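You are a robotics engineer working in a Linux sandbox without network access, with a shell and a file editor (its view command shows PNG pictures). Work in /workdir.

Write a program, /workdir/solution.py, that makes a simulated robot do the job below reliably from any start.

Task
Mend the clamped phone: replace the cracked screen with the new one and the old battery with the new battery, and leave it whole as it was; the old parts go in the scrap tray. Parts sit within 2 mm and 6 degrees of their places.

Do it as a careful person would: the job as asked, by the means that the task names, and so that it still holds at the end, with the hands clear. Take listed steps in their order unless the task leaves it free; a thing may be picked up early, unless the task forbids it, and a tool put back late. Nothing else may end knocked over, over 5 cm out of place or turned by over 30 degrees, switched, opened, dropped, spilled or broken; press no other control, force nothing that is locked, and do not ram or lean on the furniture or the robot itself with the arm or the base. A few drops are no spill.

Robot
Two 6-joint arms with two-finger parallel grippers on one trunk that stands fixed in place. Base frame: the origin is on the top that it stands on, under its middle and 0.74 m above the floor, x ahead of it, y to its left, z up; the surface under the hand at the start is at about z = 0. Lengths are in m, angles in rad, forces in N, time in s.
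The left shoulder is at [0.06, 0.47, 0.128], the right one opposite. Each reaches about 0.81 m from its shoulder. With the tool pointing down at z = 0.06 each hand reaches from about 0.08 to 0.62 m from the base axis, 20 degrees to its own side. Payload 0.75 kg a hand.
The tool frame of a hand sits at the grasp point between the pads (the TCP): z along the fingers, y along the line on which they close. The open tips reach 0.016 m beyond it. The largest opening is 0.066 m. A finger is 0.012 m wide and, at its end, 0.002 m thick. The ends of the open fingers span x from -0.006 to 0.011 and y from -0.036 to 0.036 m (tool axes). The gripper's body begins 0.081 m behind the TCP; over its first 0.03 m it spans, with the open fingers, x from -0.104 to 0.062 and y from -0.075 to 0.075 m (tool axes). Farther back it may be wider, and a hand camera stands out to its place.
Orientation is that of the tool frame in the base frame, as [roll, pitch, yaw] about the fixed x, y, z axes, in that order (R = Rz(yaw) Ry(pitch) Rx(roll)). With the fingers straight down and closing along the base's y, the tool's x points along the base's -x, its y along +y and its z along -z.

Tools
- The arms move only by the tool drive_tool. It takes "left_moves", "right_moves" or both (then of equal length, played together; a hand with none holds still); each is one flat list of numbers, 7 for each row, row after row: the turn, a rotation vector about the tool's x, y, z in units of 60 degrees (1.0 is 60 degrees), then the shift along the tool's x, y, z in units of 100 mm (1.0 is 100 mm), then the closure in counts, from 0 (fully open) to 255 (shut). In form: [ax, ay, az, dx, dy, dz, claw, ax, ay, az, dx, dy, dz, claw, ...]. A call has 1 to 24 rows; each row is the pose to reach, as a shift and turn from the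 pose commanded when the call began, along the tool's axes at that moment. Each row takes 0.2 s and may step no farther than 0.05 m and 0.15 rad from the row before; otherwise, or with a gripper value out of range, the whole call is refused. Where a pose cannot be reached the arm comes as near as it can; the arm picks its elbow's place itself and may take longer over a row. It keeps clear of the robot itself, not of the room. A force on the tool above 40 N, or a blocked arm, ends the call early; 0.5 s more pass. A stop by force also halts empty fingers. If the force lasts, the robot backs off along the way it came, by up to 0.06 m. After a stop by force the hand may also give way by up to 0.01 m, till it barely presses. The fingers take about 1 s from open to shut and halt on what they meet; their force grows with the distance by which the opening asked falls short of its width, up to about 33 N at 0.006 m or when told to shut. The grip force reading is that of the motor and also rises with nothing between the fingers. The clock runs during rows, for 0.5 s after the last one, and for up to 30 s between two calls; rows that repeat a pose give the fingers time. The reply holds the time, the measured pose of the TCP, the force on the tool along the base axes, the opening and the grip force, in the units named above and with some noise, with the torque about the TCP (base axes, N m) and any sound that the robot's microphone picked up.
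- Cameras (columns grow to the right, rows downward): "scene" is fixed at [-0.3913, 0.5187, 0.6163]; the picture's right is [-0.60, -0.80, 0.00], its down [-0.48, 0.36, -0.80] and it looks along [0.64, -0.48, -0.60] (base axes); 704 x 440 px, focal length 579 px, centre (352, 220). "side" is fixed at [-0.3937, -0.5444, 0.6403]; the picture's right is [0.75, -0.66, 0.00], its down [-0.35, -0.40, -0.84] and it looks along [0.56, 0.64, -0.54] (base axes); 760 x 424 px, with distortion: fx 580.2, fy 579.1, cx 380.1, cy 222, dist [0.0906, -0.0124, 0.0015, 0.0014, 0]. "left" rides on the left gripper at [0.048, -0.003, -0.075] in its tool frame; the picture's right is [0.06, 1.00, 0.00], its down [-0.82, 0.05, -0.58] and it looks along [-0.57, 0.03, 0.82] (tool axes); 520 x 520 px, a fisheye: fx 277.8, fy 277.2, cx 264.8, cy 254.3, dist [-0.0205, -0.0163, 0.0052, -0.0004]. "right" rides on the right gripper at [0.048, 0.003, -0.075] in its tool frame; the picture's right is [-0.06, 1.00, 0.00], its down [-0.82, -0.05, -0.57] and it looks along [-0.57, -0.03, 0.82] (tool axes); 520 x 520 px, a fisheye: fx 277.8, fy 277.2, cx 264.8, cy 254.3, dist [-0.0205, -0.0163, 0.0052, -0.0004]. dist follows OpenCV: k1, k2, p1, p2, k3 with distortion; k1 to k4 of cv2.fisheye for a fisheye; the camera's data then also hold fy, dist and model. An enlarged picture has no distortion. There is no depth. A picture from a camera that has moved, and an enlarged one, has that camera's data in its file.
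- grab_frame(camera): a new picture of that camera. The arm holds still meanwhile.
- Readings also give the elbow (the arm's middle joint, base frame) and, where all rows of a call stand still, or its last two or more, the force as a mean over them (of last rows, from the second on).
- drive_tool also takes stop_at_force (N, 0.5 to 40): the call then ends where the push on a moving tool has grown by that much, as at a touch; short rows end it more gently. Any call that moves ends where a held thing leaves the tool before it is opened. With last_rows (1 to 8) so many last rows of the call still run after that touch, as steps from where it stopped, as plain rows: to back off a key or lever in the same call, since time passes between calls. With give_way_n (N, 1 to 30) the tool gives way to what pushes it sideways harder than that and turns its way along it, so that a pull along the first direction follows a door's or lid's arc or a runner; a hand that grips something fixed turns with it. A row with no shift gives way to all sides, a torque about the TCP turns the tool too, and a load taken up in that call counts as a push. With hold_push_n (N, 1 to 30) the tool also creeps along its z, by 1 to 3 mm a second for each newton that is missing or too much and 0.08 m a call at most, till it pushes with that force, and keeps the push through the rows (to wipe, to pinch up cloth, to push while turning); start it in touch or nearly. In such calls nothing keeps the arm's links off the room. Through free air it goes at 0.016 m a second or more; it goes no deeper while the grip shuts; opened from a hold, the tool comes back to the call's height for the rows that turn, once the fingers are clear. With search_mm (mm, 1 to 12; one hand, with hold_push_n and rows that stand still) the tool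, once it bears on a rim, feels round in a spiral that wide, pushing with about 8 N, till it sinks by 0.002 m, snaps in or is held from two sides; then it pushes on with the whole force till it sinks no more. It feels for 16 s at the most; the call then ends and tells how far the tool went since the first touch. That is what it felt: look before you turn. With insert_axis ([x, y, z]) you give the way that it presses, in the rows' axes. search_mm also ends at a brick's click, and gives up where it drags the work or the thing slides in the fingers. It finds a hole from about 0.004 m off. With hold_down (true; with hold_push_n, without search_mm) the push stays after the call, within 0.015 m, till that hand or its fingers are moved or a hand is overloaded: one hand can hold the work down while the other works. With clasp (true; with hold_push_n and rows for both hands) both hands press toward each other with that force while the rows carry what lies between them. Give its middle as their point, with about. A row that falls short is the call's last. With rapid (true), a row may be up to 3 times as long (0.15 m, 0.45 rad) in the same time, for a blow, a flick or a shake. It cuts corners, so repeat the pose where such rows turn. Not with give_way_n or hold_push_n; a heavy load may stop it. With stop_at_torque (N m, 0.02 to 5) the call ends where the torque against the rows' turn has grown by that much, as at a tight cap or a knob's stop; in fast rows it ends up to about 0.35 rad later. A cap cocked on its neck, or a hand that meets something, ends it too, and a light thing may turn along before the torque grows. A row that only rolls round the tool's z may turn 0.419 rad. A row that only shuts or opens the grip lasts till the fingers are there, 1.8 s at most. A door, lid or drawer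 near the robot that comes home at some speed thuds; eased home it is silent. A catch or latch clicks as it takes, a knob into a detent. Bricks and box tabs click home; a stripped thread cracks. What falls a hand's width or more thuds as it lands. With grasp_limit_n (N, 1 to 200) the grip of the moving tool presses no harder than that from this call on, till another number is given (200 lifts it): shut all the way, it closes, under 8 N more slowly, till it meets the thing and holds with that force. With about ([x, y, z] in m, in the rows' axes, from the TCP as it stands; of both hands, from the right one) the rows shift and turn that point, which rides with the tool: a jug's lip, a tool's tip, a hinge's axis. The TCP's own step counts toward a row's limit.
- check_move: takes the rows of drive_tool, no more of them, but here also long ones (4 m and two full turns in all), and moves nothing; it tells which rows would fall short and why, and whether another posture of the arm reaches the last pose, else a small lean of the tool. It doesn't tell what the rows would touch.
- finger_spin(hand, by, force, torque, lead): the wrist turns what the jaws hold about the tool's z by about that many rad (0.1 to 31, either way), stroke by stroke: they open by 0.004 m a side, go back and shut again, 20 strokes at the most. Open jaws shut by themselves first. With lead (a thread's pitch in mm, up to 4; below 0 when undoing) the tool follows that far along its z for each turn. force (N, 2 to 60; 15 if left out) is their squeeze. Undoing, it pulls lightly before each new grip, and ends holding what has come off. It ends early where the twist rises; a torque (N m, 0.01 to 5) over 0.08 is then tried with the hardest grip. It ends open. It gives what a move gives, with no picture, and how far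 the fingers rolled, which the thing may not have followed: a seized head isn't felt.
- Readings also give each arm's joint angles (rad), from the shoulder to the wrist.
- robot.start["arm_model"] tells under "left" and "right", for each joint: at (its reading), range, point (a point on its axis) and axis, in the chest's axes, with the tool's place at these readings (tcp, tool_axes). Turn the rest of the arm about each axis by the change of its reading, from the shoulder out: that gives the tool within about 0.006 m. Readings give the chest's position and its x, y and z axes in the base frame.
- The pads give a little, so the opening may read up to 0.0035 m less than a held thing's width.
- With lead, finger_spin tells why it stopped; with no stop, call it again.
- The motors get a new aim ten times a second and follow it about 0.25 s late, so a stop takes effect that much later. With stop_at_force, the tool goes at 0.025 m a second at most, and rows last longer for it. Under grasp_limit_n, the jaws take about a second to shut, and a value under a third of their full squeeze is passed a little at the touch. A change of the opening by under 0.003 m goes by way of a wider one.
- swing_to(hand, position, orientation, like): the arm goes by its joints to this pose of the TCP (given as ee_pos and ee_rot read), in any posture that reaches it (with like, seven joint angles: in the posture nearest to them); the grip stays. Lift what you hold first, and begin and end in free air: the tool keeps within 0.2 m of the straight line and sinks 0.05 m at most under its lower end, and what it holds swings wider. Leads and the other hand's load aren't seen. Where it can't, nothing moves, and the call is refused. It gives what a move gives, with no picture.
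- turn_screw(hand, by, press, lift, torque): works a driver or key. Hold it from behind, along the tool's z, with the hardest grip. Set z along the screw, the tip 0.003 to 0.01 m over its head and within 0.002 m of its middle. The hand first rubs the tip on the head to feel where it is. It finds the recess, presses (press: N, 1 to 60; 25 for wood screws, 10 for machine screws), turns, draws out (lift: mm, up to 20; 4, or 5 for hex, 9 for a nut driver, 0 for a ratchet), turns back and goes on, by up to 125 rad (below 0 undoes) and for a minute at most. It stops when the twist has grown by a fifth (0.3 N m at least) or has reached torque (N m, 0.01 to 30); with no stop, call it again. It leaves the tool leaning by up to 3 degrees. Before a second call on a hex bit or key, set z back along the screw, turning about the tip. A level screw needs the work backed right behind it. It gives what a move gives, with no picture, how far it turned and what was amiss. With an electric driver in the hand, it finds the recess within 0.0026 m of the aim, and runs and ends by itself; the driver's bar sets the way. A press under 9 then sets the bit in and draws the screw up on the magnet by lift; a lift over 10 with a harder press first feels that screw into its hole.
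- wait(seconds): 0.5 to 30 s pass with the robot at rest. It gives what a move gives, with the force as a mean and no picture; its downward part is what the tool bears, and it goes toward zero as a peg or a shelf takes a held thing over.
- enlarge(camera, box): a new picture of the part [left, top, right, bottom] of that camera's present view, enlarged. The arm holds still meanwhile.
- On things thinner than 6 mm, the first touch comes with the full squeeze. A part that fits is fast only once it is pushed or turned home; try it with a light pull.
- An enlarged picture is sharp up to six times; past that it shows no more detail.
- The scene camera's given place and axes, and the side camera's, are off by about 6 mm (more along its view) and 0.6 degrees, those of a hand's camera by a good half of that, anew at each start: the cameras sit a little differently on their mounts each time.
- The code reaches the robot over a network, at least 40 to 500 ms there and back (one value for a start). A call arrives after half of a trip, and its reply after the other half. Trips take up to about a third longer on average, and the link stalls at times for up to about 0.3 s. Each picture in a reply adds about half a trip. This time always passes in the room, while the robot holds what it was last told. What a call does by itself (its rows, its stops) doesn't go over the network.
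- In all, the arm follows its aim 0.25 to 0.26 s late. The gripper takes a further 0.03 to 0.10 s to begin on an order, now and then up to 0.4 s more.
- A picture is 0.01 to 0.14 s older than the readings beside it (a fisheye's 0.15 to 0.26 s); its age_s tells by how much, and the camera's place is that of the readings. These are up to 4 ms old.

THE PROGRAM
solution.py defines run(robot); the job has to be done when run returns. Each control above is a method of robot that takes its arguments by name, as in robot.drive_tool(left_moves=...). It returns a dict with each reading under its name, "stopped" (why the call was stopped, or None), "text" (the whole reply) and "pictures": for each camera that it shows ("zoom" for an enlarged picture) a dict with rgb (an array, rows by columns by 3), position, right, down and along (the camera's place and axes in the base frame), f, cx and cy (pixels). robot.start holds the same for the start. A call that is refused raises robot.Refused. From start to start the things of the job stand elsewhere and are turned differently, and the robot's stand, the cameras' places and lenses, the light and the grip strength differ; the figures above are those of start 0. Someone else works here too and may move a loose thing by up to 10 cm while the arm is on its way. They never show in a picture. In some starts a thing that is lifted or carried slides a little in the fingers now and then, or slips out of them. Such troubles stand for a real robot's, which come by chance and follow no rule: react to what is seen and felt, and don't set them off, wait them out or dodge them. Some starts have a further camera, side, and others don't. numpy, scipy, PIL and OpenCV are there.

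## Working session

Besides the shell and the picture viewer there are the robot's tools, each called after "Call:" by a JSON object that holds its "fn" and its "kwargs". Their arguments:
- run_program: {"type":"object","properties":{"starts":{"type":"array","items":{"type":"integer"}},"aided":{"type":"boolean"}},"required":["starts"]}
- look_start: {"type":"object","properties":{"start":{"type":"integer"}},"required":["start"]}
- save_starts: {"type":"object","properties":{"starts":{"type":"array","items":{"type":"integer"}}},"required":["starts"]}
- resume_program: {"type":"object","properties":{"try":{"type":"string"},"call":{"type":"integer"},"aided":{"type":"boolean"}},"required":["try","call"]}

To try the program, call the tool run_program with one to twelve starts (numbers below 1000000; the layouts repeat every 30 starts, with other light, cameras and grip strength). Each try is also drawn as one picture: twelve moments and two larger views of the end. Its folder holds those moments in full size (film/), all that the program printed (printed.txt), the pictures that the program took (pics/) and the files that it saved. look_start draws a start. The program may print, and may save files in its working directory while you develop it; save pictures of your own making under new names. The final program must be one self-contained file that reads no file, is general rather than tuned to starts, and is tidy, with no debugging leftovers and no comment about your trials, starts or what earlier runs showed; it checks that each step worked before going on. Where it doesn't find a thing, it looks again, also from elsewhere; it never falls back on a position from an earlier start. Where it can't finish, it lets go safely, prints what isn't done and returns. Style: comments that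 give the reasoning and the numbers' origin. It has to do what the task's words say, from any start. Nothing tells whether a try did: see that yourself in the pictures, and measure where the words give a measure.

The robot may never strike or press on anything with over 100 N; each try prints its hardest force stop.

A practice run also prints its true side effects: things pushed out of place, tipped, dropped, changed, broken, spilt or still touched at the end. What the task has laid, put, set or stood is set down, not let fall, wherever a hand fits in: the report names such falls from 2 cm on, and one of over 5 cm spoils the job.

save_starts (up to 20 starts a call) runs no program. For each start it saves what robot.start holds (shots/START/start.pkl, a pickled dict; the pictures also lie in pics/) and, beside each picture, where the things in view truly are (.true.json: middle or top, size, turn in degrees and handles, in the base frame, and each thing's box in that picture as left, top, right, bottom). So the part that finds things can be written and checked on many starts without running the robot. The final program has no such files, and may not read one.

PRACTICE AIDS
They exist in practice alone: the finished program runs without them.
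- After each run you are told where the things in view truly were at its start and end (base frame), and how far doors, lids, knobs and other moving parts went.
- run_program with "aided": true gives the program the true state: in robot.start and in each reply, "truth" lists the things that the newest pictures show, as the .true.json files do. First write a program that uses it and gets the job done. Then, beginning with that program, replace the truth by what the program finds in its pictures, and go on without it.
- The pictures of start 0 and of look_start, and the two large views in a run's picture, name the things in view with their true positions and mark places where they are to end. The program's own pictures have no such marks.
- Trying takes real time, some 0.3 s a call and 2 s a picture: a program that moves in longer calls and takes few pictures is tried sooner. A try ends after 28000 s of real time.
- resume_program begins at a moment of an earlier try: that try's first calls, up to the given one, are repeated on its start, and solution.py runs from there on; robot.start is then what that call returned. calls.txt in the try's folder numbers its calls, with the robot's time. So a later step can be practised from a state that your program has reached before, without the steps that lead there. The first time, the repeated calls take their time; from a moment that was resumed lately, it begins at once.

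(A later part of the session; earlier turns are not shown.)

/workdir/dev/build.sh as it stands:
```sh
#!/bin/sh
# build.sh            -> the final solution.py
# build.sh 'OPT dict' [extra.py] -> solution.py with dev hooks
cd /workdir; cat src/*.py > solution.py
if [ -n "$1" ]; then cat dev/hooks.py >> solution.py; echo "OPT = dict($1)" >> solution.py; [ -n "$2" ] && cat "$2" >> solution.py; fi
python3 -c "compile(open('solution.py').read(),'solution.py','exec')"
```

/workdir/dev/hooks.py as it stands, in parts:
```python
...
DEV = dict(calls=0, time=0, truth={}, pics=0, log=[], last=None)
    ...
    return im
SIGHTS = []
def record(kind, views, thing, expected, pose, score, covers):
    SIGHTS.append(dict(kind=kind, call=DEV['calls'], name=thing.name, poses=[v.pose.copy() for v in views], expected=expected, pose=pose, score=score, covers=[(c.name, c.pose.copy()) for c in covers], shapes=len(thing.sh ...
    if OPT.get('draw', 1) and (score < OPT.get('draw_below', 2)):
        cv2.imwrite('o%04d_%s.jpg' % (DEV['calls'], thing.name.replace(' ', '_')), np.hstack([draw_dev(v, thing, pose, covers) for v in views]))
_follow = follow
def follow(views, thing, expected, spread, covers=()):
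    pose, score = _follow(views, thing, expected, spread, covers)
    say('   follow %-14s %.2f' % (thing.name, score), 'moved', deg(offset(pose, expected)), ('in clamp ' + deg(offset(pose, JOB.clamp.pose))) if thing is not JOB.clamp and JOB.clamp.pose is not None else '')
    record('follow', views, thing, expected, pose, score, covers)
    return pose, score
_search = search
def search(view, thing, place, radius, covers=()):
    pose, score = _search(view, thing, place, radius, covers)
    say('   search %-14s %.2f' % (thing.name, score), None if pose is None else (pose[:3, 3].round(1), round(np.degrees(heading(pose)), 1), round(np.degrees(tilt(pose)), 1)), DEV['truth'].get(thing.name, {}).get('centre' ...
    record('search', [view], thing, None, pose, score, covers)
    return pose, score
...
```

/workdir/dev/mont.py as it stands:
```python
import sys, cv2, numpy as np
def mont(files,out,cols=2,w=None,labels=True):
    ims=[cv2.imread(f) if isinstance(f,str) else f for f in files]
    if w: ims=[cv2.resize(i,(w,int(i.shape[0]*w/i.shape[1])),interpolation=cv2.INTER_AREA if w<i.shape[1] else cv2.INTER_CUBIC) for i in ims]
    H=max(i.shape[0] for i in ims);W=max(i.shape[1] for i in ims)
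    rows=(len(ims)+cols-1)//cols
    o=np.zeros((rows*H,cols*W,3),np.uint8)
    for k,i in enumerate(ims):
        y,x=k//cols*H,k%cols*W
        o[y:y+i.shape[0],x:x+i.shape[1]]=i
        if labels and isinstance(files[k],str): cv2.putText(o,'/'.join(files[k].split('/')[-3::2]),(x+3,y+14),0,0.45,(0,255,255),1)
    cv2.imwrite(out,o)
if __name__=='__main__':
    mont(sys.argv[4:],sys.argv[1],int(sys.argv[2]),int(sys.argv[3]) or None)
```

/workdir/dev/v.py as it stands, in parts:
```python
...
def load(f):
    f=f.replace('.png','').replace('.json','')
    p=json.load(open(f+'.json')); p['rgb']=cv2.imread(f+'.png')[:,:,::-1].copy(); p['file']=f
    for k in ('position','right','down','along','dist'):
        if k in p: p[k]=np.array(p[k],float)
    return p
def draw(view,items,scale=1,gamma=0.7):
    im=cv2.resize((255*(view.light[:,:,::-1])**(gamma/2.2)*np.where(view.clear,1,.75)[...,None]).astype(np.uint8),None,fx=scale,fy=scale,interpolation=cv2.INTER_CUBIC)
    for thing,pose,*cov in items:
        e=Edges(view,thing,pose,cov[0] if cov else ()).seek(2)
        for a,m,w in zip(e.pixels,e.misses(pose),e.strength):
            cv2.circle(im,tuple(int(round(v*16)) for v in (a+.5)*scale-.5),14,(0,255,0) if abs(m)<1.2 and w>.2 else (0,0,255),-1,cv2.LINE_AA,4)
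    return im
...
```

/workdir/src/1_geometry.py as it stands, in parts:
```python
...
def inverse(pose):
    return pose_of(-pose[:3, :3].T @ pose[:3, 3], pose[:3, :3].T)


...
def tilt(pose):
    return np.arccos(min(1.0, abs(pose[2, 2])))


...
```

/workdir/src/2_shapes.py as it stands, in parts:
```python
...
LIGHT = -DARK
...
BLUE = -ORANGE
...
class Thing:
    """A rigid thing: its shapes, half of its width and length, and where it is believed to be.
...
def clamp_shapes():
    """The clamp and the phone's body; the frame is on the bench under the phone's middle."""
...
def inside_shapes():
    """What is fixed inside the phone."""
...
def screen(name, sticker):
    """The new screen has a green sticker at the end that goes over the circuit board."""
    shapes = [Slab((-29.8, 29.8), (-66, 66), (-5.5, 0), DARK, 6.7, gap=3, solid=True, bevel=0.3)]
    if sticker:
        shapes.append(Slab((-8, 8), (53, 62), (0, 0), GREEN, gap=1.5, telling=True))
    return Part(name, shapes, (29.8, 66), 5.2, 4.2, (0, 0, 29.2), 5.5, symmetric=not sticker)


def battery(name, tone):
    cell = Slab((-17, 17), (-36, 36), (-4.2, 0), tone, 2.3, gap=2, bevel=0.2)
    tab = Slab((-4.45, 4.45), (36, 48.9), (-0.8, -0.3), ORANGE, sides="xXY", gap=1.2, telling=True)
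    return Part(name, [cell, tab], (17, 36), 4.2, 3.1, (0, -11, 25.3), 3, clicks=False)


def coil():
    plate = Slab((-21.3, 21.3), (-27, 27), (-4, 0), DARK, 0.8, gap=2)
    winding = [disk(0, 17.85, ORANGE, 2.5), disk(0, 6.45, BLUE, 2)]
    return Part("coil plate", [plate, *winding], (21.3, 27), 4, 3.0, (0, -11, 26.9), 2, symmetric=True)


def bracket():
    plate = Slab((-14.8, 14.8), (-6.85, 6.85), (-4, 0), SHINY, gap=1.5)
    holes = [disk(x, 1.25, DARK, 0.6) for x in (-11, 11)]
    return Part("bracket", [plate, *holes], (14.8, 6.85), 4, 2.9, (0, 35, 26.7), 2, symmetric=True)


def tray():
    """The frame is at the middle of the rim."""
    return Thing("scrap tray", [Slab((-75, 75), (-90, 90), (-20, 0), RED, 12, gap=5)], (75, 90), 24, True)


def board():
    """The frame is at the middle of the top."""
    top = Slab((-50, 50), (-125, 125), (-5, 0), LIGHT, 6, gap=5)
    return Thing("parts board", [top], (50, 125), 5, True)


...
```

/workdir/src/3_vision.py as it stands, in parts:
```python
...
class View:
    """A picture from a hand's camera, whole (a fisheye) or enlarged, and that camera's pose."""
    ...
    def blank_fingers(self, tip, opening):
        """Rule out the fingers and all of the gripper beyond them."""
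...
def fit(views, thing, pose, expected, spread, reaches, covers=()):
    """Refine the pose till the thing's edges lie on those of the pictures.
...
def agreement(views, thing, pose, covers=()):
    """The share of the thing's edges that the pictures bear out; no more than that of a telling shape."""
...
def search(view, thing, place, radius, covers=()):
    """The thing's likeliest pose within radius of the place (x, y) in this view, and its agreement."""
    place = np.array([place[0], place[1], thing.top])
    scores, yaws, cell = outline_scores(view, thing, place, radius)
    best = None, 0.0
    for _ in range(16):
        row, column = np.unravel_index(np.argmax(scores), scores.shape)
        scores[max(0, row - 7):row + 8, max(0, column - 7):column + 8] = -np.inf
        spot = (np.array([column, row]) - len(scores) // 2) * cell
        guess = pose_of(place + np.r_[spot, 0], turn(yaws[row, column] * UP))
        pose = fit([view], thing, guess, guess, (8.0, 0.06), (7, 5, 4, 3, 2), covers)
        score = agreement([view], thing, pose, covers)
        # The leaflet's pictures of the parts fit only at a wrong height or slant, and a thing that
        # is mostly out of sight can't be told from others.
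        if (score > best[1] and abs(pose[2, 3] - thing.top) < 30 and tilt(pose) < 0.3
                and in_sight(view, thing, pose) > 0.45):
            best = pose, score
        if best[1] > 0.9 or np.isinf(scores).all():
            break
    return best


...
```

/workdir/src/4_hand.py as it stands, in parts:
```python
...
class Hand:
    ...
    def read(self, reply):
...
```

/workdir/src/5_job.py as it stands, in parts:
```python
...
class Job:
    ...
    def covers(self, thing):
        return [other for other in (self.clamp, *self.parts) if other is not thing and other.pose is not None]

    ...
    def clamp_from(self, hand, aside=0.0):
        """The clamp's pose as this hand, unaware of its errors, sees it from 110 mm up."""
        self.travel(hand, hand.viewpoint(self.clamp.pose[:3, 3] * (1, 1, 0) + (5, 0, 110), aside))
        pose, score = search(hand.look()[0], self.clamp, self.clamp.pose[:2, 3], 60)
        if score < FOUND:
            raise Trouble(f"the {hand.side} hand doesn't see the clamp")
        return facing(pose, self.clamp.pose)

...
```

View /tmp/m.png

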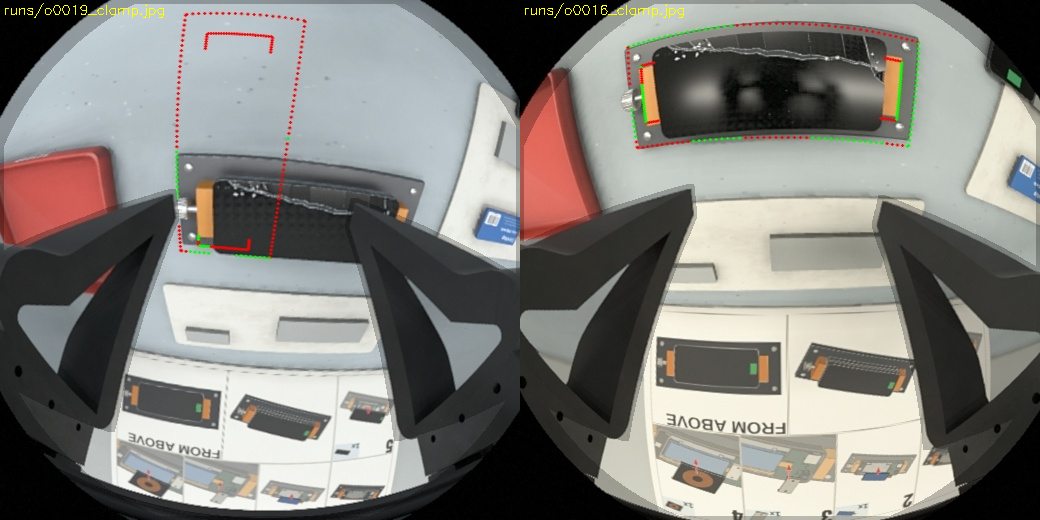

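```bash
cd /workdir && df -h . | tail -1 && python3 - <<'E'
p='dev/hooks.py'; s=open(p).read()
s=s.replace("SIGHTS = []\n","""SIGHTS = []
_vi, _vb = View.__init__, View.blank_fingers
def _view_init(self, picture, pose): _vi(self, picture, pose); self.key = (list(picture['position']), picture['f'], picture['cx'], float(picture['rgb'][::16, ::16].sum())); self.blank = None
def _view_blank(self, tip, opening): _vb(self, tip, opening); self.blank = (inverse(self.pose) @ tip, opening)
View.__init__, View.blank_fingers = _view_init, _view_blank
""")
s=s.replace("poses=[v.pose.copy() for v in views],","poses=[v.pose.copy() for v in views], keys=[v.key for v in views], blanks=[v.blank for v in views], args=DEV.get('args'), inside=len(JOB.clamp.shapes) > len(clamp_shapes()),")
s=s.replace("    pose, score = _follow(views","    DEV['args'] = spread\n    pose, score = _follow(views")
s=s.replace("    pose, score = _search(view","    DEV['args'] = (place, radius)\n    pose, score = _search(view")
open(p,'w').write(s)
E
cat >> dev/v.py <<'E'
def all_things(inside=True):
    ts=[Thing("clamp",clamp_shapes()+(inside_shapes() if inside else []),(40,98),0,symmetric=True),tray(),board(),screen("cracked screen",False),screen("new screen",True),battery("old battery",LIGHT),battery("new battery",BLUE),coil(),bracket()]
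    return {t.name:t for t in ts}
_index={}
def sights(run):
    run=glob.glob('/workdir/runs/'+run+'*')[0]
    L=pickle.load(open(run+'/log.pkl','rb'))['sights']
    _index[run]=[(f,json.load(open(f))) for f in sorted(glob.glob(run+'/pics/*.json')) if 'true' not in f]
    for s in L: s['run']=run
    return L
def replay(s):
    """views, thing, covers of a recorded sighting"""
    views=[]
    for pose,key,blank in zip(s['poses'],s['keys'],s['blanks']):
        c=[f for f,j in _index[s['run']] if np.allclose(j['position'],key[0],atol=2e-4) and abs(j['f']-key[1])<.2]
        ps=[load(f) for f in c]; p=min(ps,key=lambda p:abs(float(p['rgb'][::16,::16].sum())-key[3]))
        v=View(p,pose); v.file=p['file']
        if blank: v.blank_fingers(pose@blank[0],blank[1])
        views.append(v)
    T=all_things(s['inside']); covers=[]
    for n,p in s['covers']: T[n].pose=p; covers.append(T[n])
    return views,T[s['name']],covers
def deg(e): return '%s %s' % (np.round(e[:3], 2), np.round(np.degrees(e[3:]), 1))
E
cat > dev/t4.py <<'E'
exec(open('dev/v.py').read())
S=pickle.load(open('runs/020_start4/log.pkl','rb'))['sights'][-1]
f=sorted(glob.glob('runs/020_start4/pics/*left.png'))[-1]
v=View(load(f),S['poses'][0]); T=all_things(False)['clamp']
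p=S['pose']; print(p[:3,3],np.degrees(tilt(p)),S['score'])
ims=[draw(v,[(T,p)],3)[:500,250:1350]]
for k in range(3):
    p=fit([v],T,p,p,(8,.06),(9,7,5,4,3,2)); print(p[:3,3],np.degrees(tilt(p)),agreement([v],T,p))
ims.append(draw(v,[(T,p)],3)[:500,250:1350])
mont(ims,'/tmp/m.png',1)
E
python3 dev/t4.py
```

```text
/dev/vda        252G  2.6G   79G   4% /
[284.17  62.89   5.11] 1.4773938725671845 0.5285714285714286
[282.9   62.76   5.71] 4.567120633404069 1.0
[282.91  62.76   5.72] 4.659362792129692 1.0
[282.91  62.76   5.72] 4.662702989958357 1.0
```

View /tmp/m.png

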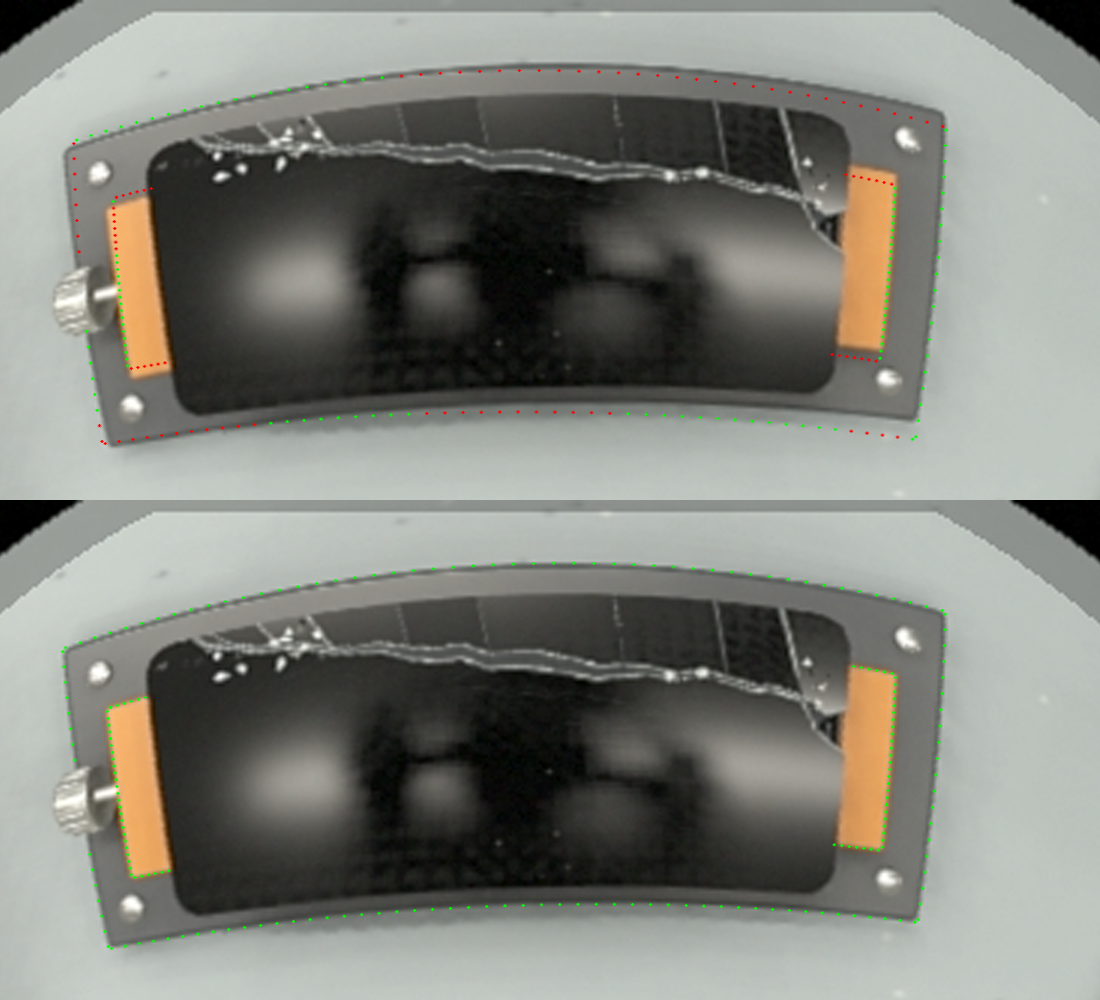

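```bash
cd /workdir && cat > dev/sub.py <<'E'
def sub(p,pairs):
    p='/workdir/'+p; s=open(p).read()
    for a,b in pairs:
        assert s.count(a)==1,(p,a,s.count(a))
        s=s.replace(a,b)
    open(p,'w').write(s)
def between(p,a,b,new):
    p='/workdir/'+p; s=open(p).read()
    i=s.index(a); j=s.index(b,i+1) if b else len(s)
    open(p,'w').write(s[:i]+new+s[j:])
E
python3 - <<'E'
exec(open('dev/sub.py').read())
sub('src/3_vision.py',[('''        pose = fit([view], thing, guess, guess, (8.0, 0.06), (7, 5, 4, 3, 2), covers)
        score = agreement([view], thing, pose, covers)
''','''        pose = fit([view], thing, guess, guess, (8.0, 0.06), (7, 5, 4, 3, 2), covers)
        score = agreement([view], thing, pose, covers)
        if 0.3 < score < 0.95:  # a side may have caught on a shadow; a wider pass frees it
            again = fit([view], thing, pose, guess, (8.0, 0.06), (10, 8, 6, 4, 3, 2), covers)
            pose, score = max((pose, score), (again, agreement([view], thing, again, covers)), key=lambda r: r[1])
''')])
sub('src/5_job.py',[('+ (5, 0, 110), aside))','+ (28, 0, 130), aside))'),('from 110 mm up','from 130 mm up')])
E
cat dev/t2.py; dev/build.sh 'draw=1'
```

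```text
from v import *
ims=[]
for s in range(0,34):
    st=pickle.load(open('shots/%d/start.pkl'%s,'rb')); tr=truth(s); out='%2d'%s
    for side in ('right','left'):
        class R: 
            start=st
            def grab_frame(self,camera): return st
        h=Hand(R(),side); ok=h.find_fingers(); v=h.look()[0]; out+=' | %d'%ok
        todo=[(Thing('clamp',clamp_shapes(),(40,98),0,True),'cracked screen'),(tray(),'scrap tray'),(board(),'parts board0.25')] if side=='right' else [(battery('b',BLUE),'new battery'),(screen('s',[Slab((-8,8),(53,62),(0,0),GREEN,gap=1.5,telling=True)]),'new screen')]
        for th,name in todo:
            if name not in tr: continue
            t0=time.time(); pose,q=search(v,th,(250,-80) if side=='right' else (250,200),230); c=1000*np.array(tr[name]['centre'])
            out+=' %s %.2f d%3.0f %.1fs'%(name[:5] if name[0]!='n' else name[4:7],q,-1 if pose is None else np.linalg.norm(pose[:2,3]-c[:2]),time.time()-t0)
    print(out)
```

Call:
{"fn": "run_program", "kwargs": {"starts": [0,4], "aided": true}}

```text
start 0: the program ran to its end; ended at 65 s after 50 calls; force stops 0; side effects: none; picture: runs/021_start0/film.png
truly, at the start (base frame, m): new battery middle [0.226, 0.227, 0.014], turned -90.0 degrees; new screen middle [0.051, 0.234, 0.006], turned -9.0 degrees; cracked screen middle [0.243, 0.01, 0.027], turned -90.0 degrees; scrap top [0.268, -0.235, 0.004], turned -90.0 degrees; parts board middle [0.383, 0.01, 0.006], turned -90.0 degrees; scrap tray middle [0.268, -0.235, 0.012], turned -90.0 degrees; leaflet middle [0.57, -0.003, 0.133], turned -92.0 degrees; parts board middle [0.184, 0.229, 0.006], turned -90.0 degrees; earpiece middle [0.275, 0.52, 0.007], turned -90.0 degrees; key mat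 middle [0.211, 0.525, 0.015], turned -90.0 degrees; front shell middle [0.336, 0.565, 0.011], turned -90.0 degrees; parts board middle [0.273, 0.565, 0.006], turned -90.0 degrees; display window middle [0.275, 0.605, 0.013], turned -90.0 degrees
truly, at the end (base frame, m): new battery middle [0.226, 0.227, 0.014], turned -90.0 degrees; new screen middle [0.051, 0.234, 0.006], turned -9.0 degrees; cracked screen middle [0.243, 0.01, 0.028], turned -90.0 degrees; scrap top [0.268, -0.235, 0.004], turned -90.0 degrees; parts board middle [0.383, 0.01, 0.006], turned -90.0 degrees; parts board middle [0.184, 0.229, 0.006], turned -90.0 degrees; scrap tray middle [0.268, -0.235, 0.012], turned -90.0 degrees; earpiece middle [0.275, 0.52, 0.007], turned -90.0 degrees; key mat middle [0.211, 0.525, 0.015], turned -90.0 degrees; front shell middle [0.336, 0.565, 0.011], turned -90.0 degrees; parts board middle [0.273, 0.565, 0.006], turned -90.0 degrees; leaflet middle [0.57, -0.003, 0.133], turned -92.0 degrees; display window middle [0.275, 0.605, 0.013], turned -90.0 degrees; small display middle [0.211, 0.61, 0.014], turned -90.0 degrees
48 STOPPED stopped in row 8 (right hand): the held thing left the tool; the commanded pose is now the measured one
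50 !!!! TROUBLE the cracked screen has left the fingers
CRASH Trouble('the cracked screen has left the fingers') ['go', '<lambda>', 'scrap', 'fetch', 'new', 'glide', 'drive', 'relax', 'swing', 'pause']
50 END cpu 4

start 4: the program ran to its end; ended at 125 s after 96 calls; force stops 0; side effects: none; picture: runs/021_start4/film.png
truly, at the start (base frame, m): new battery middle [0.347, 0.314, 0.014], turned -101.0 degrees; new screen middle [0.202, 0.262, 0.006], turned 168.0 degrees; cracked screen middle [0.293, 0.06, 0.027], turned -90.0 degrees; scrap top [0.318, -0.185, 0.004], turned -90.0 degrees; scrap tray middle [0.318, -0.185, 0.012], turned -90.0 degrees; parts board middle [0.433, 0.06, 0.006], turned -90.0 degrees; parts board middle [0.307, 0.323, 0.006], turned -101.0 degrees; leaflet middle [0.608, 0.116, 0.133], turned -91.0 degrees
truly, at the end (base frame, m): new battery middle [0.347, 0.314, 0.014], turned -101.0 degrees; connector bracket middle [0.293, 0.095, 0.025], turned -90.0 degrees; coil plate middle [0.293, 0.049, 0.025], turned -90.0 degrees; new screen middle [0.202, 0.262, 0.006], turned 168.0 degrees; cracked screen middle [0.299, -0.186, 0.007], turned -90.0 degrees; old battery middle [0.293, 0.055, 0.023], turned -90.0 degrees; scrap top [0.318, -0.185, 0.004], turned -90.0 degrees; parts board middle [0.433, 0.06, 0.006], turned -90.0 degrees; leaflet middle [0.608, 0.116, 0.133], turned -91.0 degrees; scrap tray middle [0.318, -0.185, 0.012], turned -90.0 degrees; parts board middle [0.307, 0.323, 0.006], turned -101.0 degrees
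96 !!!! TROUBLE the parts board has no room for the coil plate
CRASH Trouble('the parts board has no room for the coil plate') ['go', 'look_inside', 'free_spots']
96 END cpu 8
```

```bash
cd /workdir && cat > dev/log.sh <<'E'
#!/bin/sh
# log.sh RUN [from-call] [to-call]
f=$(ls -d /workdir/runs/$1*/dev.txt | head -1)
grep '^\[' $f | sed 's/np.float64//g; s/array//g; s/  */ /g; s/\[ /[/g; s/ \]/]/g; s/\.\([] ]\)/\1/g' | awk -v a=${2:-0} -v b=${3:-99999} '{c=substr($1,2)+0; if (c>=a && c<=b) print}'
E
chmod +x dev/log.sh; dev/log.sh 021_start0 14; dev/log.sh 021_start4 14
```

```text
[15 20.0] glide left [303 16 130] j6 1.07 [0.65 0.79 0.99] [-0.2 0.1 0.1]
[16 20.0] search clamp 0.99 (([242.9, 16.9, 2.8]), (178.6), (1.2)) None
[18 23.2] glide left [220 -19 130] j6 1.25 [0.61 -0.02 0.51] [0.1 -0.1 -0]
[19 23.2] search clamp 1.00 (([244.9, 15.3, 2.2]), (-1.4), (1.2)) None
[21 28.8] glide left [280 340 180] j6 0.49 [0.04 1.03 -0.6] [-0 0.1 -0]
[23 34.0] glide right [272 11 130] j6 1.15 [-0.82 1.3 1.4] [0.2 0 0.1]
[24 34.0] search clamp 1.00 (([243.5, -1.9, -0.3]), (3.9), (1.4)) None
[24 34.0] errors [([6., 28., -53., 0., 1., 69]), ([5., -20., 40., -9., -40., 34])] shortfall [[[0.0, 0.0, 0.0, 0.0, 0.0, 0.0], [0.0, 0.0, 0.0, 0.0, 0.0, 0.0]], [[0.0, 0.0, 0.0, 0.0, 0.0, 0.0], [0.0, 0.0, 0.0, 0.0, 0.0, 0.0]]]
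[24 34.0] ==== STEP 1 scrap the cracked screen
[26 37.6] glide right [280 -90 200] j6 0.97 [0.52 0.12 -0.66] [-0 -0.2 -0]
[27 37.6] search scrap tray 0.97 (([272.7, -228.8, 25.5]), (0.3), (0.4)) [0.268, -0.235, 0.012]
[27 37.6] grasp cracked screen right along 0 way -1
[29 41.5] glide right [262 -38 127] j6 0.97 [-0.41 -1.45 0.22] [-0 0.1 0.2]
[31 46.3] glide right [266 -42 127] j6 -0.43 [0.69 0.17 0.14] [-0.1 0.1 0.4]
[33 49.1] glide right [245 14 54] j6 -0.43 [0.39 1.14 1.03] [-0 0.2 0.1]
[34 50.1] open right 65.6 -> 66.2 0.1
[36 50.1] follow clamp 0.99 moved [2.47 1.17 -0.73] [-0.4 0.2 -0.2] 
[36 50.1] grasp cracked screen right along 0 way -1
[38 53.4] glide right [245 14 37] j6 -0.44 [0.36 0.55 0.84] [0 -0.3 -0.2]
[40 53.4] follow clamp 1.00 moved [0.22 0.02 0.15] [0.1 0.1 0] 
[42 55.9] settle right 1 [-0.54 0.34 0.33] [-0 -0.1 -0.1]
[43 55.9] follow clamp 1.00 moved [-0.11 0.37 -0.23] [-0.1 -0 -0.1] 
[45 58.2] touch right 1 [0.05 -0.33 0.43] [0 -0 -0.1]
[46 58.2] follow clamp 1.00 moved [0.11 -0.16 0] [-0 -0 0.1] 
[47 59.7] open right 0 -> 59.4 33.1
[48 62.9] HEARD pop
[48 62.9] STOPPED stopped in row 8 (right hand): the held thing left the tool; the commanded pose is now the measured one
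[50 64.8] !!!! TROUBLE the cracked screen has left the fingers
[50 64.8] CRASH Traceback (most recent call last):
[50 64.8] END cpu 4
[15 21.0] glide left [350 78 130] j6 0.93 [0.78 -0.47 0.41] [-0.1 -0.2 -0.1]
[16 21.0] search clamp 0.97 (([281.3, 60.2, 7.7]), (4.0), (4.5)) None
[18 24.4] glide left [273 32 130] j6 1.11 [1.89 -0.69 -0.6] [0.1 0 0.1]
[19 24.4] search clamp 0.99 (([277.9, 69 , 1.1]), (4.0), (4.7)) None
[21 29.9] glide left [280 340 180] j6 0.55 [0.32 -0.82 0.75] [0.2 0.2 0.1]
[23 35.0] glide right [288 4 130] j6 1.11 [1.2 0.83 -0.49] [-0.1 -0.2 -0.2]
[24 35.0] search clamp 0.96 (([289.2, 52.4, 0.3]), (179.5), (1.7)) None
[24 35.0] errors [([25., 46., -79., -23., 15., 20]), ([36., -25., 50., -76., -56., -31])] shortfall [[[0.0, 0.0, 0.0, 0.0, 0.0, 0.0], [0.0, 0.0, 0.0, 0.0, 0.0, 0.0]], [[0.0, 0.0, 0.0, 0.0, 0.0, 0.0], [0.0, 0.0, 0.0, 0.0, 0.0, 0.0]]]
[24 35.0] ==== STEP 1 scrap the cracked screen
[26 38.7] glide right [280 -90 200] j6 1.02 [1.56 -0.29 -0.71] [-0 0.1 0]
[27 38.7] search scrap tray 1.00 (([316.9, -173.9, 26.1]), (179.9), (0.5)) [0.318, -0.185, 0.012]
[27 38.7] grasp cracked screen right along 22 way 1
[29 43.9] glide right [284 -22 127] j6 1.02 [0.99 0.54 -0.3] [-0.3 -0.2 -0.1]
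[31 48.9] glide right [288 -26 127] j6 -0.43 [0.32 0.65 -0.16] [0.1 0.1 -0.2]
[33 51.9] glide right [290 47 54] j6 -0.43 [-0.8 0.33 0.3] [0.2 -0.1 -0]
[34 53.0] open right 65.6 -> 65.9 0.0
[36 53.0] follow clamp 0.99 moved [-0.74 1.96 -1.64] [0.1 -1 -0] 
[36 53.0] grasp cracked screen right along 22 way 1
[38 57.4] glide right [290 47 37] j6 -0.44 [0.56 -1.27 1.69] [-0 0.1 0.1]
[40 57.4] follow clamp 0.99 moved [-0.28 -0.66 -0.19] [0 -0.1 0] 
[50 68.8] settle right 5 [-0.36 0.07 -0.15] [0 -0.2 0.1]
[52 68.8] follow clamp 0.98 moved [0.12 0.25 -0.22] [0.1 0.1 -0] 
[56 73.8] touch right 2 [-1.39 0.2 -0.31] [-0 -0.2 0.1]
[58 73.8] follow clamp 0.98 moved [0.05 -0.24 0.17] [-0 -0 -0] 
[59 75.9] open right 0 -> 59.0 23.9
[60 78.1] HEARD pop
[61 79.3] glide right [290 48 45] j6 -0.44 [0.13 0.03 -0.25] [0 -0.1 0.1]
[63 79.3] follow clamp 0.97 moved [0.1 0.56 0.13] [-0.1 0 -0] 
[63 79.3] follow cracked screen 0.87 moved [-0.55 0.68 -0.54] [-1.3 -0.6 0.5] in clamp [-0.65 0.17 48.87] [-1.3 -0.6 0.4]
[63 79.3] hold [-0.59 -19.87 3.64] [-1 -0.6 0.5]
[65 84.9] glide right [294 -249 45] j6 -0.82 [-0.25 -0.61 0.79] [-0.1 -0.1 -0.2]
[66 84.9] follow scrap tray 0.88 moved [-15.08 -3.49 2.59] [0.4 0.6 -0.2] in clamp [-42.82 238.4 28.62] [0.1 0.2 0]
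[68 87.9] glide right [310 -190 42] j6 -0.71 [0.12 -0.08 -1.57] [-0.1 0.1 0]
[70 87.9] follow cracked screen 0.93 moved [0.27 -0.66 0.76] [1.2 -0.1 -0.5] in clamp [-21.66 237.87 47.55] [1.3 0.1 -0.4]
[70 87.9] hold [-0.32 -20.51 4.41] [0.1 -0.7 0]
[72 91.5] glide right [311 -191 15] j6 -0.74 [-0.15 -0.45 -1.5] [-0.1 -0 0.1]
[74 93.6] touch right 1 [0.02 -0.01 -0.33] [0.1 -0.1 -0.2]
[77 97.0] open right 65.6 -> 66.2 0.1
[79 100.2] glide right [311 -190 50] j6 -0.74 [0.42 0.14 -0.56] [-0.2 0.2 0]
[81 100.2] follow cracked screen 0.91 moved [0.73 0.72 0.73] [-0.2 -0.7 -0.1] in clamp [-20.58 239.63 14.18] [0 -0.5 0.1]
[81 100.2] errors [([35., 42., -78., -39., 10., 30]), ([36., -25., 50., -76., -56., -31])] shortfall [[[-0.9, -3.2, -3.0, 0.1, -0.4, 0.0], [0.1, 1.0, 1.8, 0.9, 1.4, -0.5]], [[0.0, 0.0, 0.0, 0.0, 0.0, 0.0], [0.0, 0.0, 0.0, 0.0, 0.0, 0.0]]]
[81 100.2] ==== STEP 2 look inside the phone
[83 104.0] glide right [295 -265 115] j6 -0.73 [-0.89 0.53 0.03] [0 -0.1 -0]
[85 108.5] glide right [291 -262 115] j6 0.49 [-0.22 -0.4 -0.18] [-0.1 -0.1 0]
[87 111.4] glide right [280 -340 180] j6 0.49 [0.81 -0.32 0.64] [0.1 0.2 0]
[89 116.2] glide left [325 68 70] j6 1.01 [-0.29 0 0.13] [0.1 -0.1 -0]
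[90 116.2] follow clamp 0.99 moved [1.34 0.31 0.55] [0 -0 0.1] 
[92 120.3] glide left [300 210 200] j6 0.86 [0.76 -0.27 1.59] [0 0.2 -0.3]
[93 120.3] search parts board 1.00 (([429.8, 65.8, -1.4]), (-0.1), (0.9)) [0.433, 0.06, 0.006]
[95 124.6] glide left [413 84 140] j6 0.86 [0.74 -0.28 1.79] [-0.2 0.1 -0.2]
[96 124.6] follow parts board 1.00 moved [1.73 -1.87 5.65] [-0.4 -0.1 -0.2] in clamp [141.11 -3.5 4.25] [-0.2 0.8 0.1]
[96 124.6] !!!! TROUBLE the parts board has no room for the coil plate
[96 124.6] CRASH Traceback (most recent call last):
[96 124.6] END cpu 8
```

```bash
cd /workdir && cat > dev/calls.py <<'E'
import sys,glob,pickle,numpy as np
np.set_printoptions(precision=1,suppress=True,linewidth=200)
L=pickle.load(open(glob.glob('/workdir/runs/'+sys.argv[1]+'*/log.pkl')[0],'rb'))['log']
side=sys.argv[4] if len(sys.argv)>4 else 'right'
for c,name,kw,r in L:
    if int(sys.argv[2])<=c<=int(sys.argv[3]) and side+'_ee_pos' in r:
        print(c,name,'t',r['time_s'],1000*np.array(r[side+'_ee_pos']),np.degrees(r[side+'_ee_rot']),'F',r[side+'_contact_force'],'T',r[side+'_wrist_torque'],'open',r[side+'_opening'],r[side+'_grasp_force'],r.get('heard',''),r.get('stopped') or '')
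E
python3 dev/calls.py 021_start0 42 50; python3 dev/calls.py 021_start4 54 61; python3 dev/calls.py 019_start0 64 73; grep -n "open\|pop" runs/012*/printed.txt | head -20; tail -12 runs/012*/calls.txt | cut -c1-200
```

```text
42 wait t 55.9 [246.3   7.6  46.7] [179.1  -1.5 -86.2] F [-2.8, -6.4, -0.4] T [-0.12, 0.02, 0.05] open 0.0662 0.0  
44 swing_to t 57.0 [246.8   7.6  39.5] [179.2  -1.5 -86.3] F [0.6, 0.9, 1.6] T [-0.02, 0.04, 0.06] open 0.0662 0.0  
45 wait t 58.2 [246.8   7.4  39.2] [179.2  -1.6 -86.3] F [0.0, 1.3, 1.5] T [-0.09, 0.06, 0.05] open 0.0662 0.2  
47 drive_tool t 59.7 [246.5   7.1  38.2] [179.1  -1.7 -86.4] F [1.8, 4.4, 6.8] T [-0.07, 0.51, 0.28] open 0.0594 33.1  
48 drive_tool t 62.9 [247.1   7.6  61.6] [179.4  -1.5 -86.2] F [-1.3, 0.2, 0.1] T [0.0, -0.05, -0.07] open 0.0001 24.7 pop stopped in row 8 (right hand): the held thing left the tool; the commanded pose is now the measured one
49 swing_to t 63.7 [247.2   7.8  61.6] [179.4  -1.4 -86.2] F [1.8, 5.2, -0.1] T [-0.06, 0.01, 0.0] open 0.0001 25.4  
50 wait t 64.8 [247.5   8.3  61.7] [179.5  -1.3 -86.2] F [2.3, 2.9, -0.2] T [0.0, 0.04, 0.02] open 0.0001 25.1  
54 wait t 71.7 [296.8  35.4  42.4] [177.6  -0.4 -90.9] F [-0.6, -1.6, 1.7] T [0.05, -0.03, -0.09] open 0.0659 0.0  
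55 swing_to t 72.6 [295.9  35.3  42.3] [177.3  -0.6 -90.9] F [-1.5, -4.9, -0.1] T [-0.07, -0.05, 0.02] open 0.0659 0.1  
56 wait t 73.8 [296.2  36.6  42.1] [177.4  -0.3 -90.9] F [0.7, 0.1, 1.2] T [-0.08, 0.01, -0.03] open 0.0659 0.1  
59 drive_tool t 75.9 [296.3  36.5  41.9] [177.4  -0.3 -90.9] F [0.3, 0.3, 2.3] T [0.0, 0.08, 0.05] open 0.059 23.9  
60 drive_tool t 78.1 [296.   36.2  60.2] [177.3  -0.3 -90.8] F [0.2, 1.1, -3.9] T [0.08, -0.06, 0.01] open 0.059 23.8 pop 
61 wait t 79.3 [296.4  36.7  62.1] [177.4  -0.2 -90.8] F [-0.1, 0.3, -3.9] T [0.01, -0.07, 0.05] open 0.059 23.3  
64 swing_to t 82.8 [247.7   8.8  42.5] [178.5  -3.4 -85.9] F [0.1, 0.3, 1.9] T [-0.01, 0.08, -0.07] open 0.0662 0.0  
65 wait t 83.9 [247.6   8.8  42. ] [178.5  -3.4 -85.8] F [0.4, 0.8, 3.3] T [-0.05, 0.05, -0.11] open 0.0662 0.1  
67 drive_tool t 86.2 [246.6   8.4  41.2] [178.4  -3.6 -85.7] F [-1.1, -2.6, 1.8] T [0.17, 0.15, -0.12] open 0.0587 32.8  
68 drive_tool t 88.2 [246.    7.9  59.4] [178.2  -3.7 -85.7] F [-0.9, 0.0, -4.0] T [0.07, -0.05, -0.06] open 0.0587 33.0 pop 
69 wait t 89.4 [246.1   8.1  59.9] [178.2  -3.7 -85.7] F [-0.5, 1.4, -3.5] T [0.07, -0.06, -0.02] open 0.0587 32.8  
71 drive_tool t 92.1 [ 246.9 -130.4   58.6] [178.4  -3.4 -85.4] F [-1.9, -4.4, -0.7] T [0.0, -0.1, 0.11] open 0.0021 0.0  stopped in row 9 (right hand): the held thing left the tool; the commanded pose is now the measured one
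72 swing_to t 92.9 [ 247.4 -129.7   59.1] [178.4  -3.5 -85.4] F [0.0, 1.9, 0.2] T [-0.03, 0.02, 0.02] open 0.0001 22.9  
73 wait t 94.0 [ 247.4 -129.7   59.1] [178.4  -3.5 -85.4] F [0.8, 1.9, -0.2] T [-0.03, 0.06, 0.01] open 0.0001 23.2  
1: t=30.8 p [ 0.2738 -0.236   0.1051] err mm [-2.2  1.  -6.9] deg [-0.77  0.95  0.12] F [3.3, 5.0, -0.5] open 0.0586 33.1 
2: t=32.1 p [ 0.2741 -0.2365  0.0512] err mm [-1.9  0.5 -0.8] deg [-0.11  0.42  0.09] F [-0.6, 1.2, 1.6] open 0.0586 32.9 
3:down t=35.2 p [ 0.2744 -0.2366  0.0201] err mm [-1.6  0.4 18.1] deg [-0.04  0.31  0.15] F [-0.2, -1.2, 1.4] open 0.0586 33.4 stopped in row 13 (right hand): the force on the tool changed by as much as was asked; the commanded pose now lies on the row's line, as far along as the tool got
9:left_opening: 0.0659
13:open t=36.7 p [ 0.2744 -0.2366  0.0201] err mm [-1.6  0.4 18.1] deg [-0.04  0.31  0.15] F [0.1, 0.4, -0.8] open 0.066 0.1 
14: t=40.2 p [0.2518 0.0243 0.1212] err mm [  0.8  -3.7 -10.8] deg [-1.48  0.27  0.31] F [-4.1, -10.3, -1.9] open 0.066 0.1 
16: t=42.2 p [0.2528 0.0356 0.0717] err mm [ 1.8 -2.4 -5.3] deg [-0.83  0.4  -0.11] F [0.8, 1.0, 1.8] open 0.066 0.0 
18: t=44.5 p [0.2527 0.0633 0.0657] err mm [  1.7  -4.7 -11.3] deg [-1.53  0.82  0.13] F [-3.9, -11.1, -0.8] open 0.066 0.1 
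20: t=47.6 p [0.2323 0.0056 0.0591] err mm [  1.3  -2.4 -17.9] deg [-2.13  0.63 -0.87] F [3.3, 8.4, -0.1] open 0.066 0.0 
22: t=51.7 p [0.2661 0.0048 0.0668] err mm [ -4.9  -3.2 -10.2] deg [-1.53  0.7   0.49] F [-2.8, -8.1, -0.5] open 0.066 0.0 
24: t=54.1 p [0.2663 0.0433 0.0663] err mm [  0.3  -4.7 -10.7] deg [-1.31  0.54 -0.73] F [-4.2, -10.0, -1.1] open 0.066 0.0 
26: t=57.2 p [0.238  0.0243 0.0572] err mm [  2.   -3.7 -19.8] deg [-2.07  0.67 -1.01] F [3.6, 10.1, -0.5] open 0.066 0.0 
28: t=62.0 p [0.2473 0.0066 0.0683] err mm [ -3.7  -1.4 -18.7] deg [-2.02  0.95  0.88] F [3.8, 9.1, -0.8] open 0.066 0.0 
78 55.0 s enlarge
79 55.2 s enlarge
80 57.2 s swing_to
81 57.4 s grab_frame
82 57.8 s enlarge
83 58.0 s enlarge
84 58.2 s enlarge
85 62.0 s swing_to
86 62.1 s grab_frame
87 62.6 s enlarge
88 62.8 s enlarge
89 63.0 s enlarge
```

```bash
cd /workdir && cat > dev/t4.py <<'E'
exec(open('dev/v.py').read())
S=sights('021_start4')
ims=[]
for s in S[-2:]:
    views,T,cov=replay(s); v=views[0]
    plan,seen=v.plan(s['pose'],T.half,2.0)
    bare = seen & (abs(plan / np.median(plan[seen], axis=0) - 1).max(axis=2) < 0.1)
    ims+=[draw(v,[(T,s['pose'])]),cv2.resize(np.hstack([plan[...,::-1]*255*np.where(seen,1,.5)[...,None],np.dstack([bare*255.]*3)]).astype(np.uint8),None,fx=4,fy=4,interpolation=0)]
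mont(ims,'/tmp/m.png',2)
E
python3 dev/t4.py
```

```text
(no output)
```

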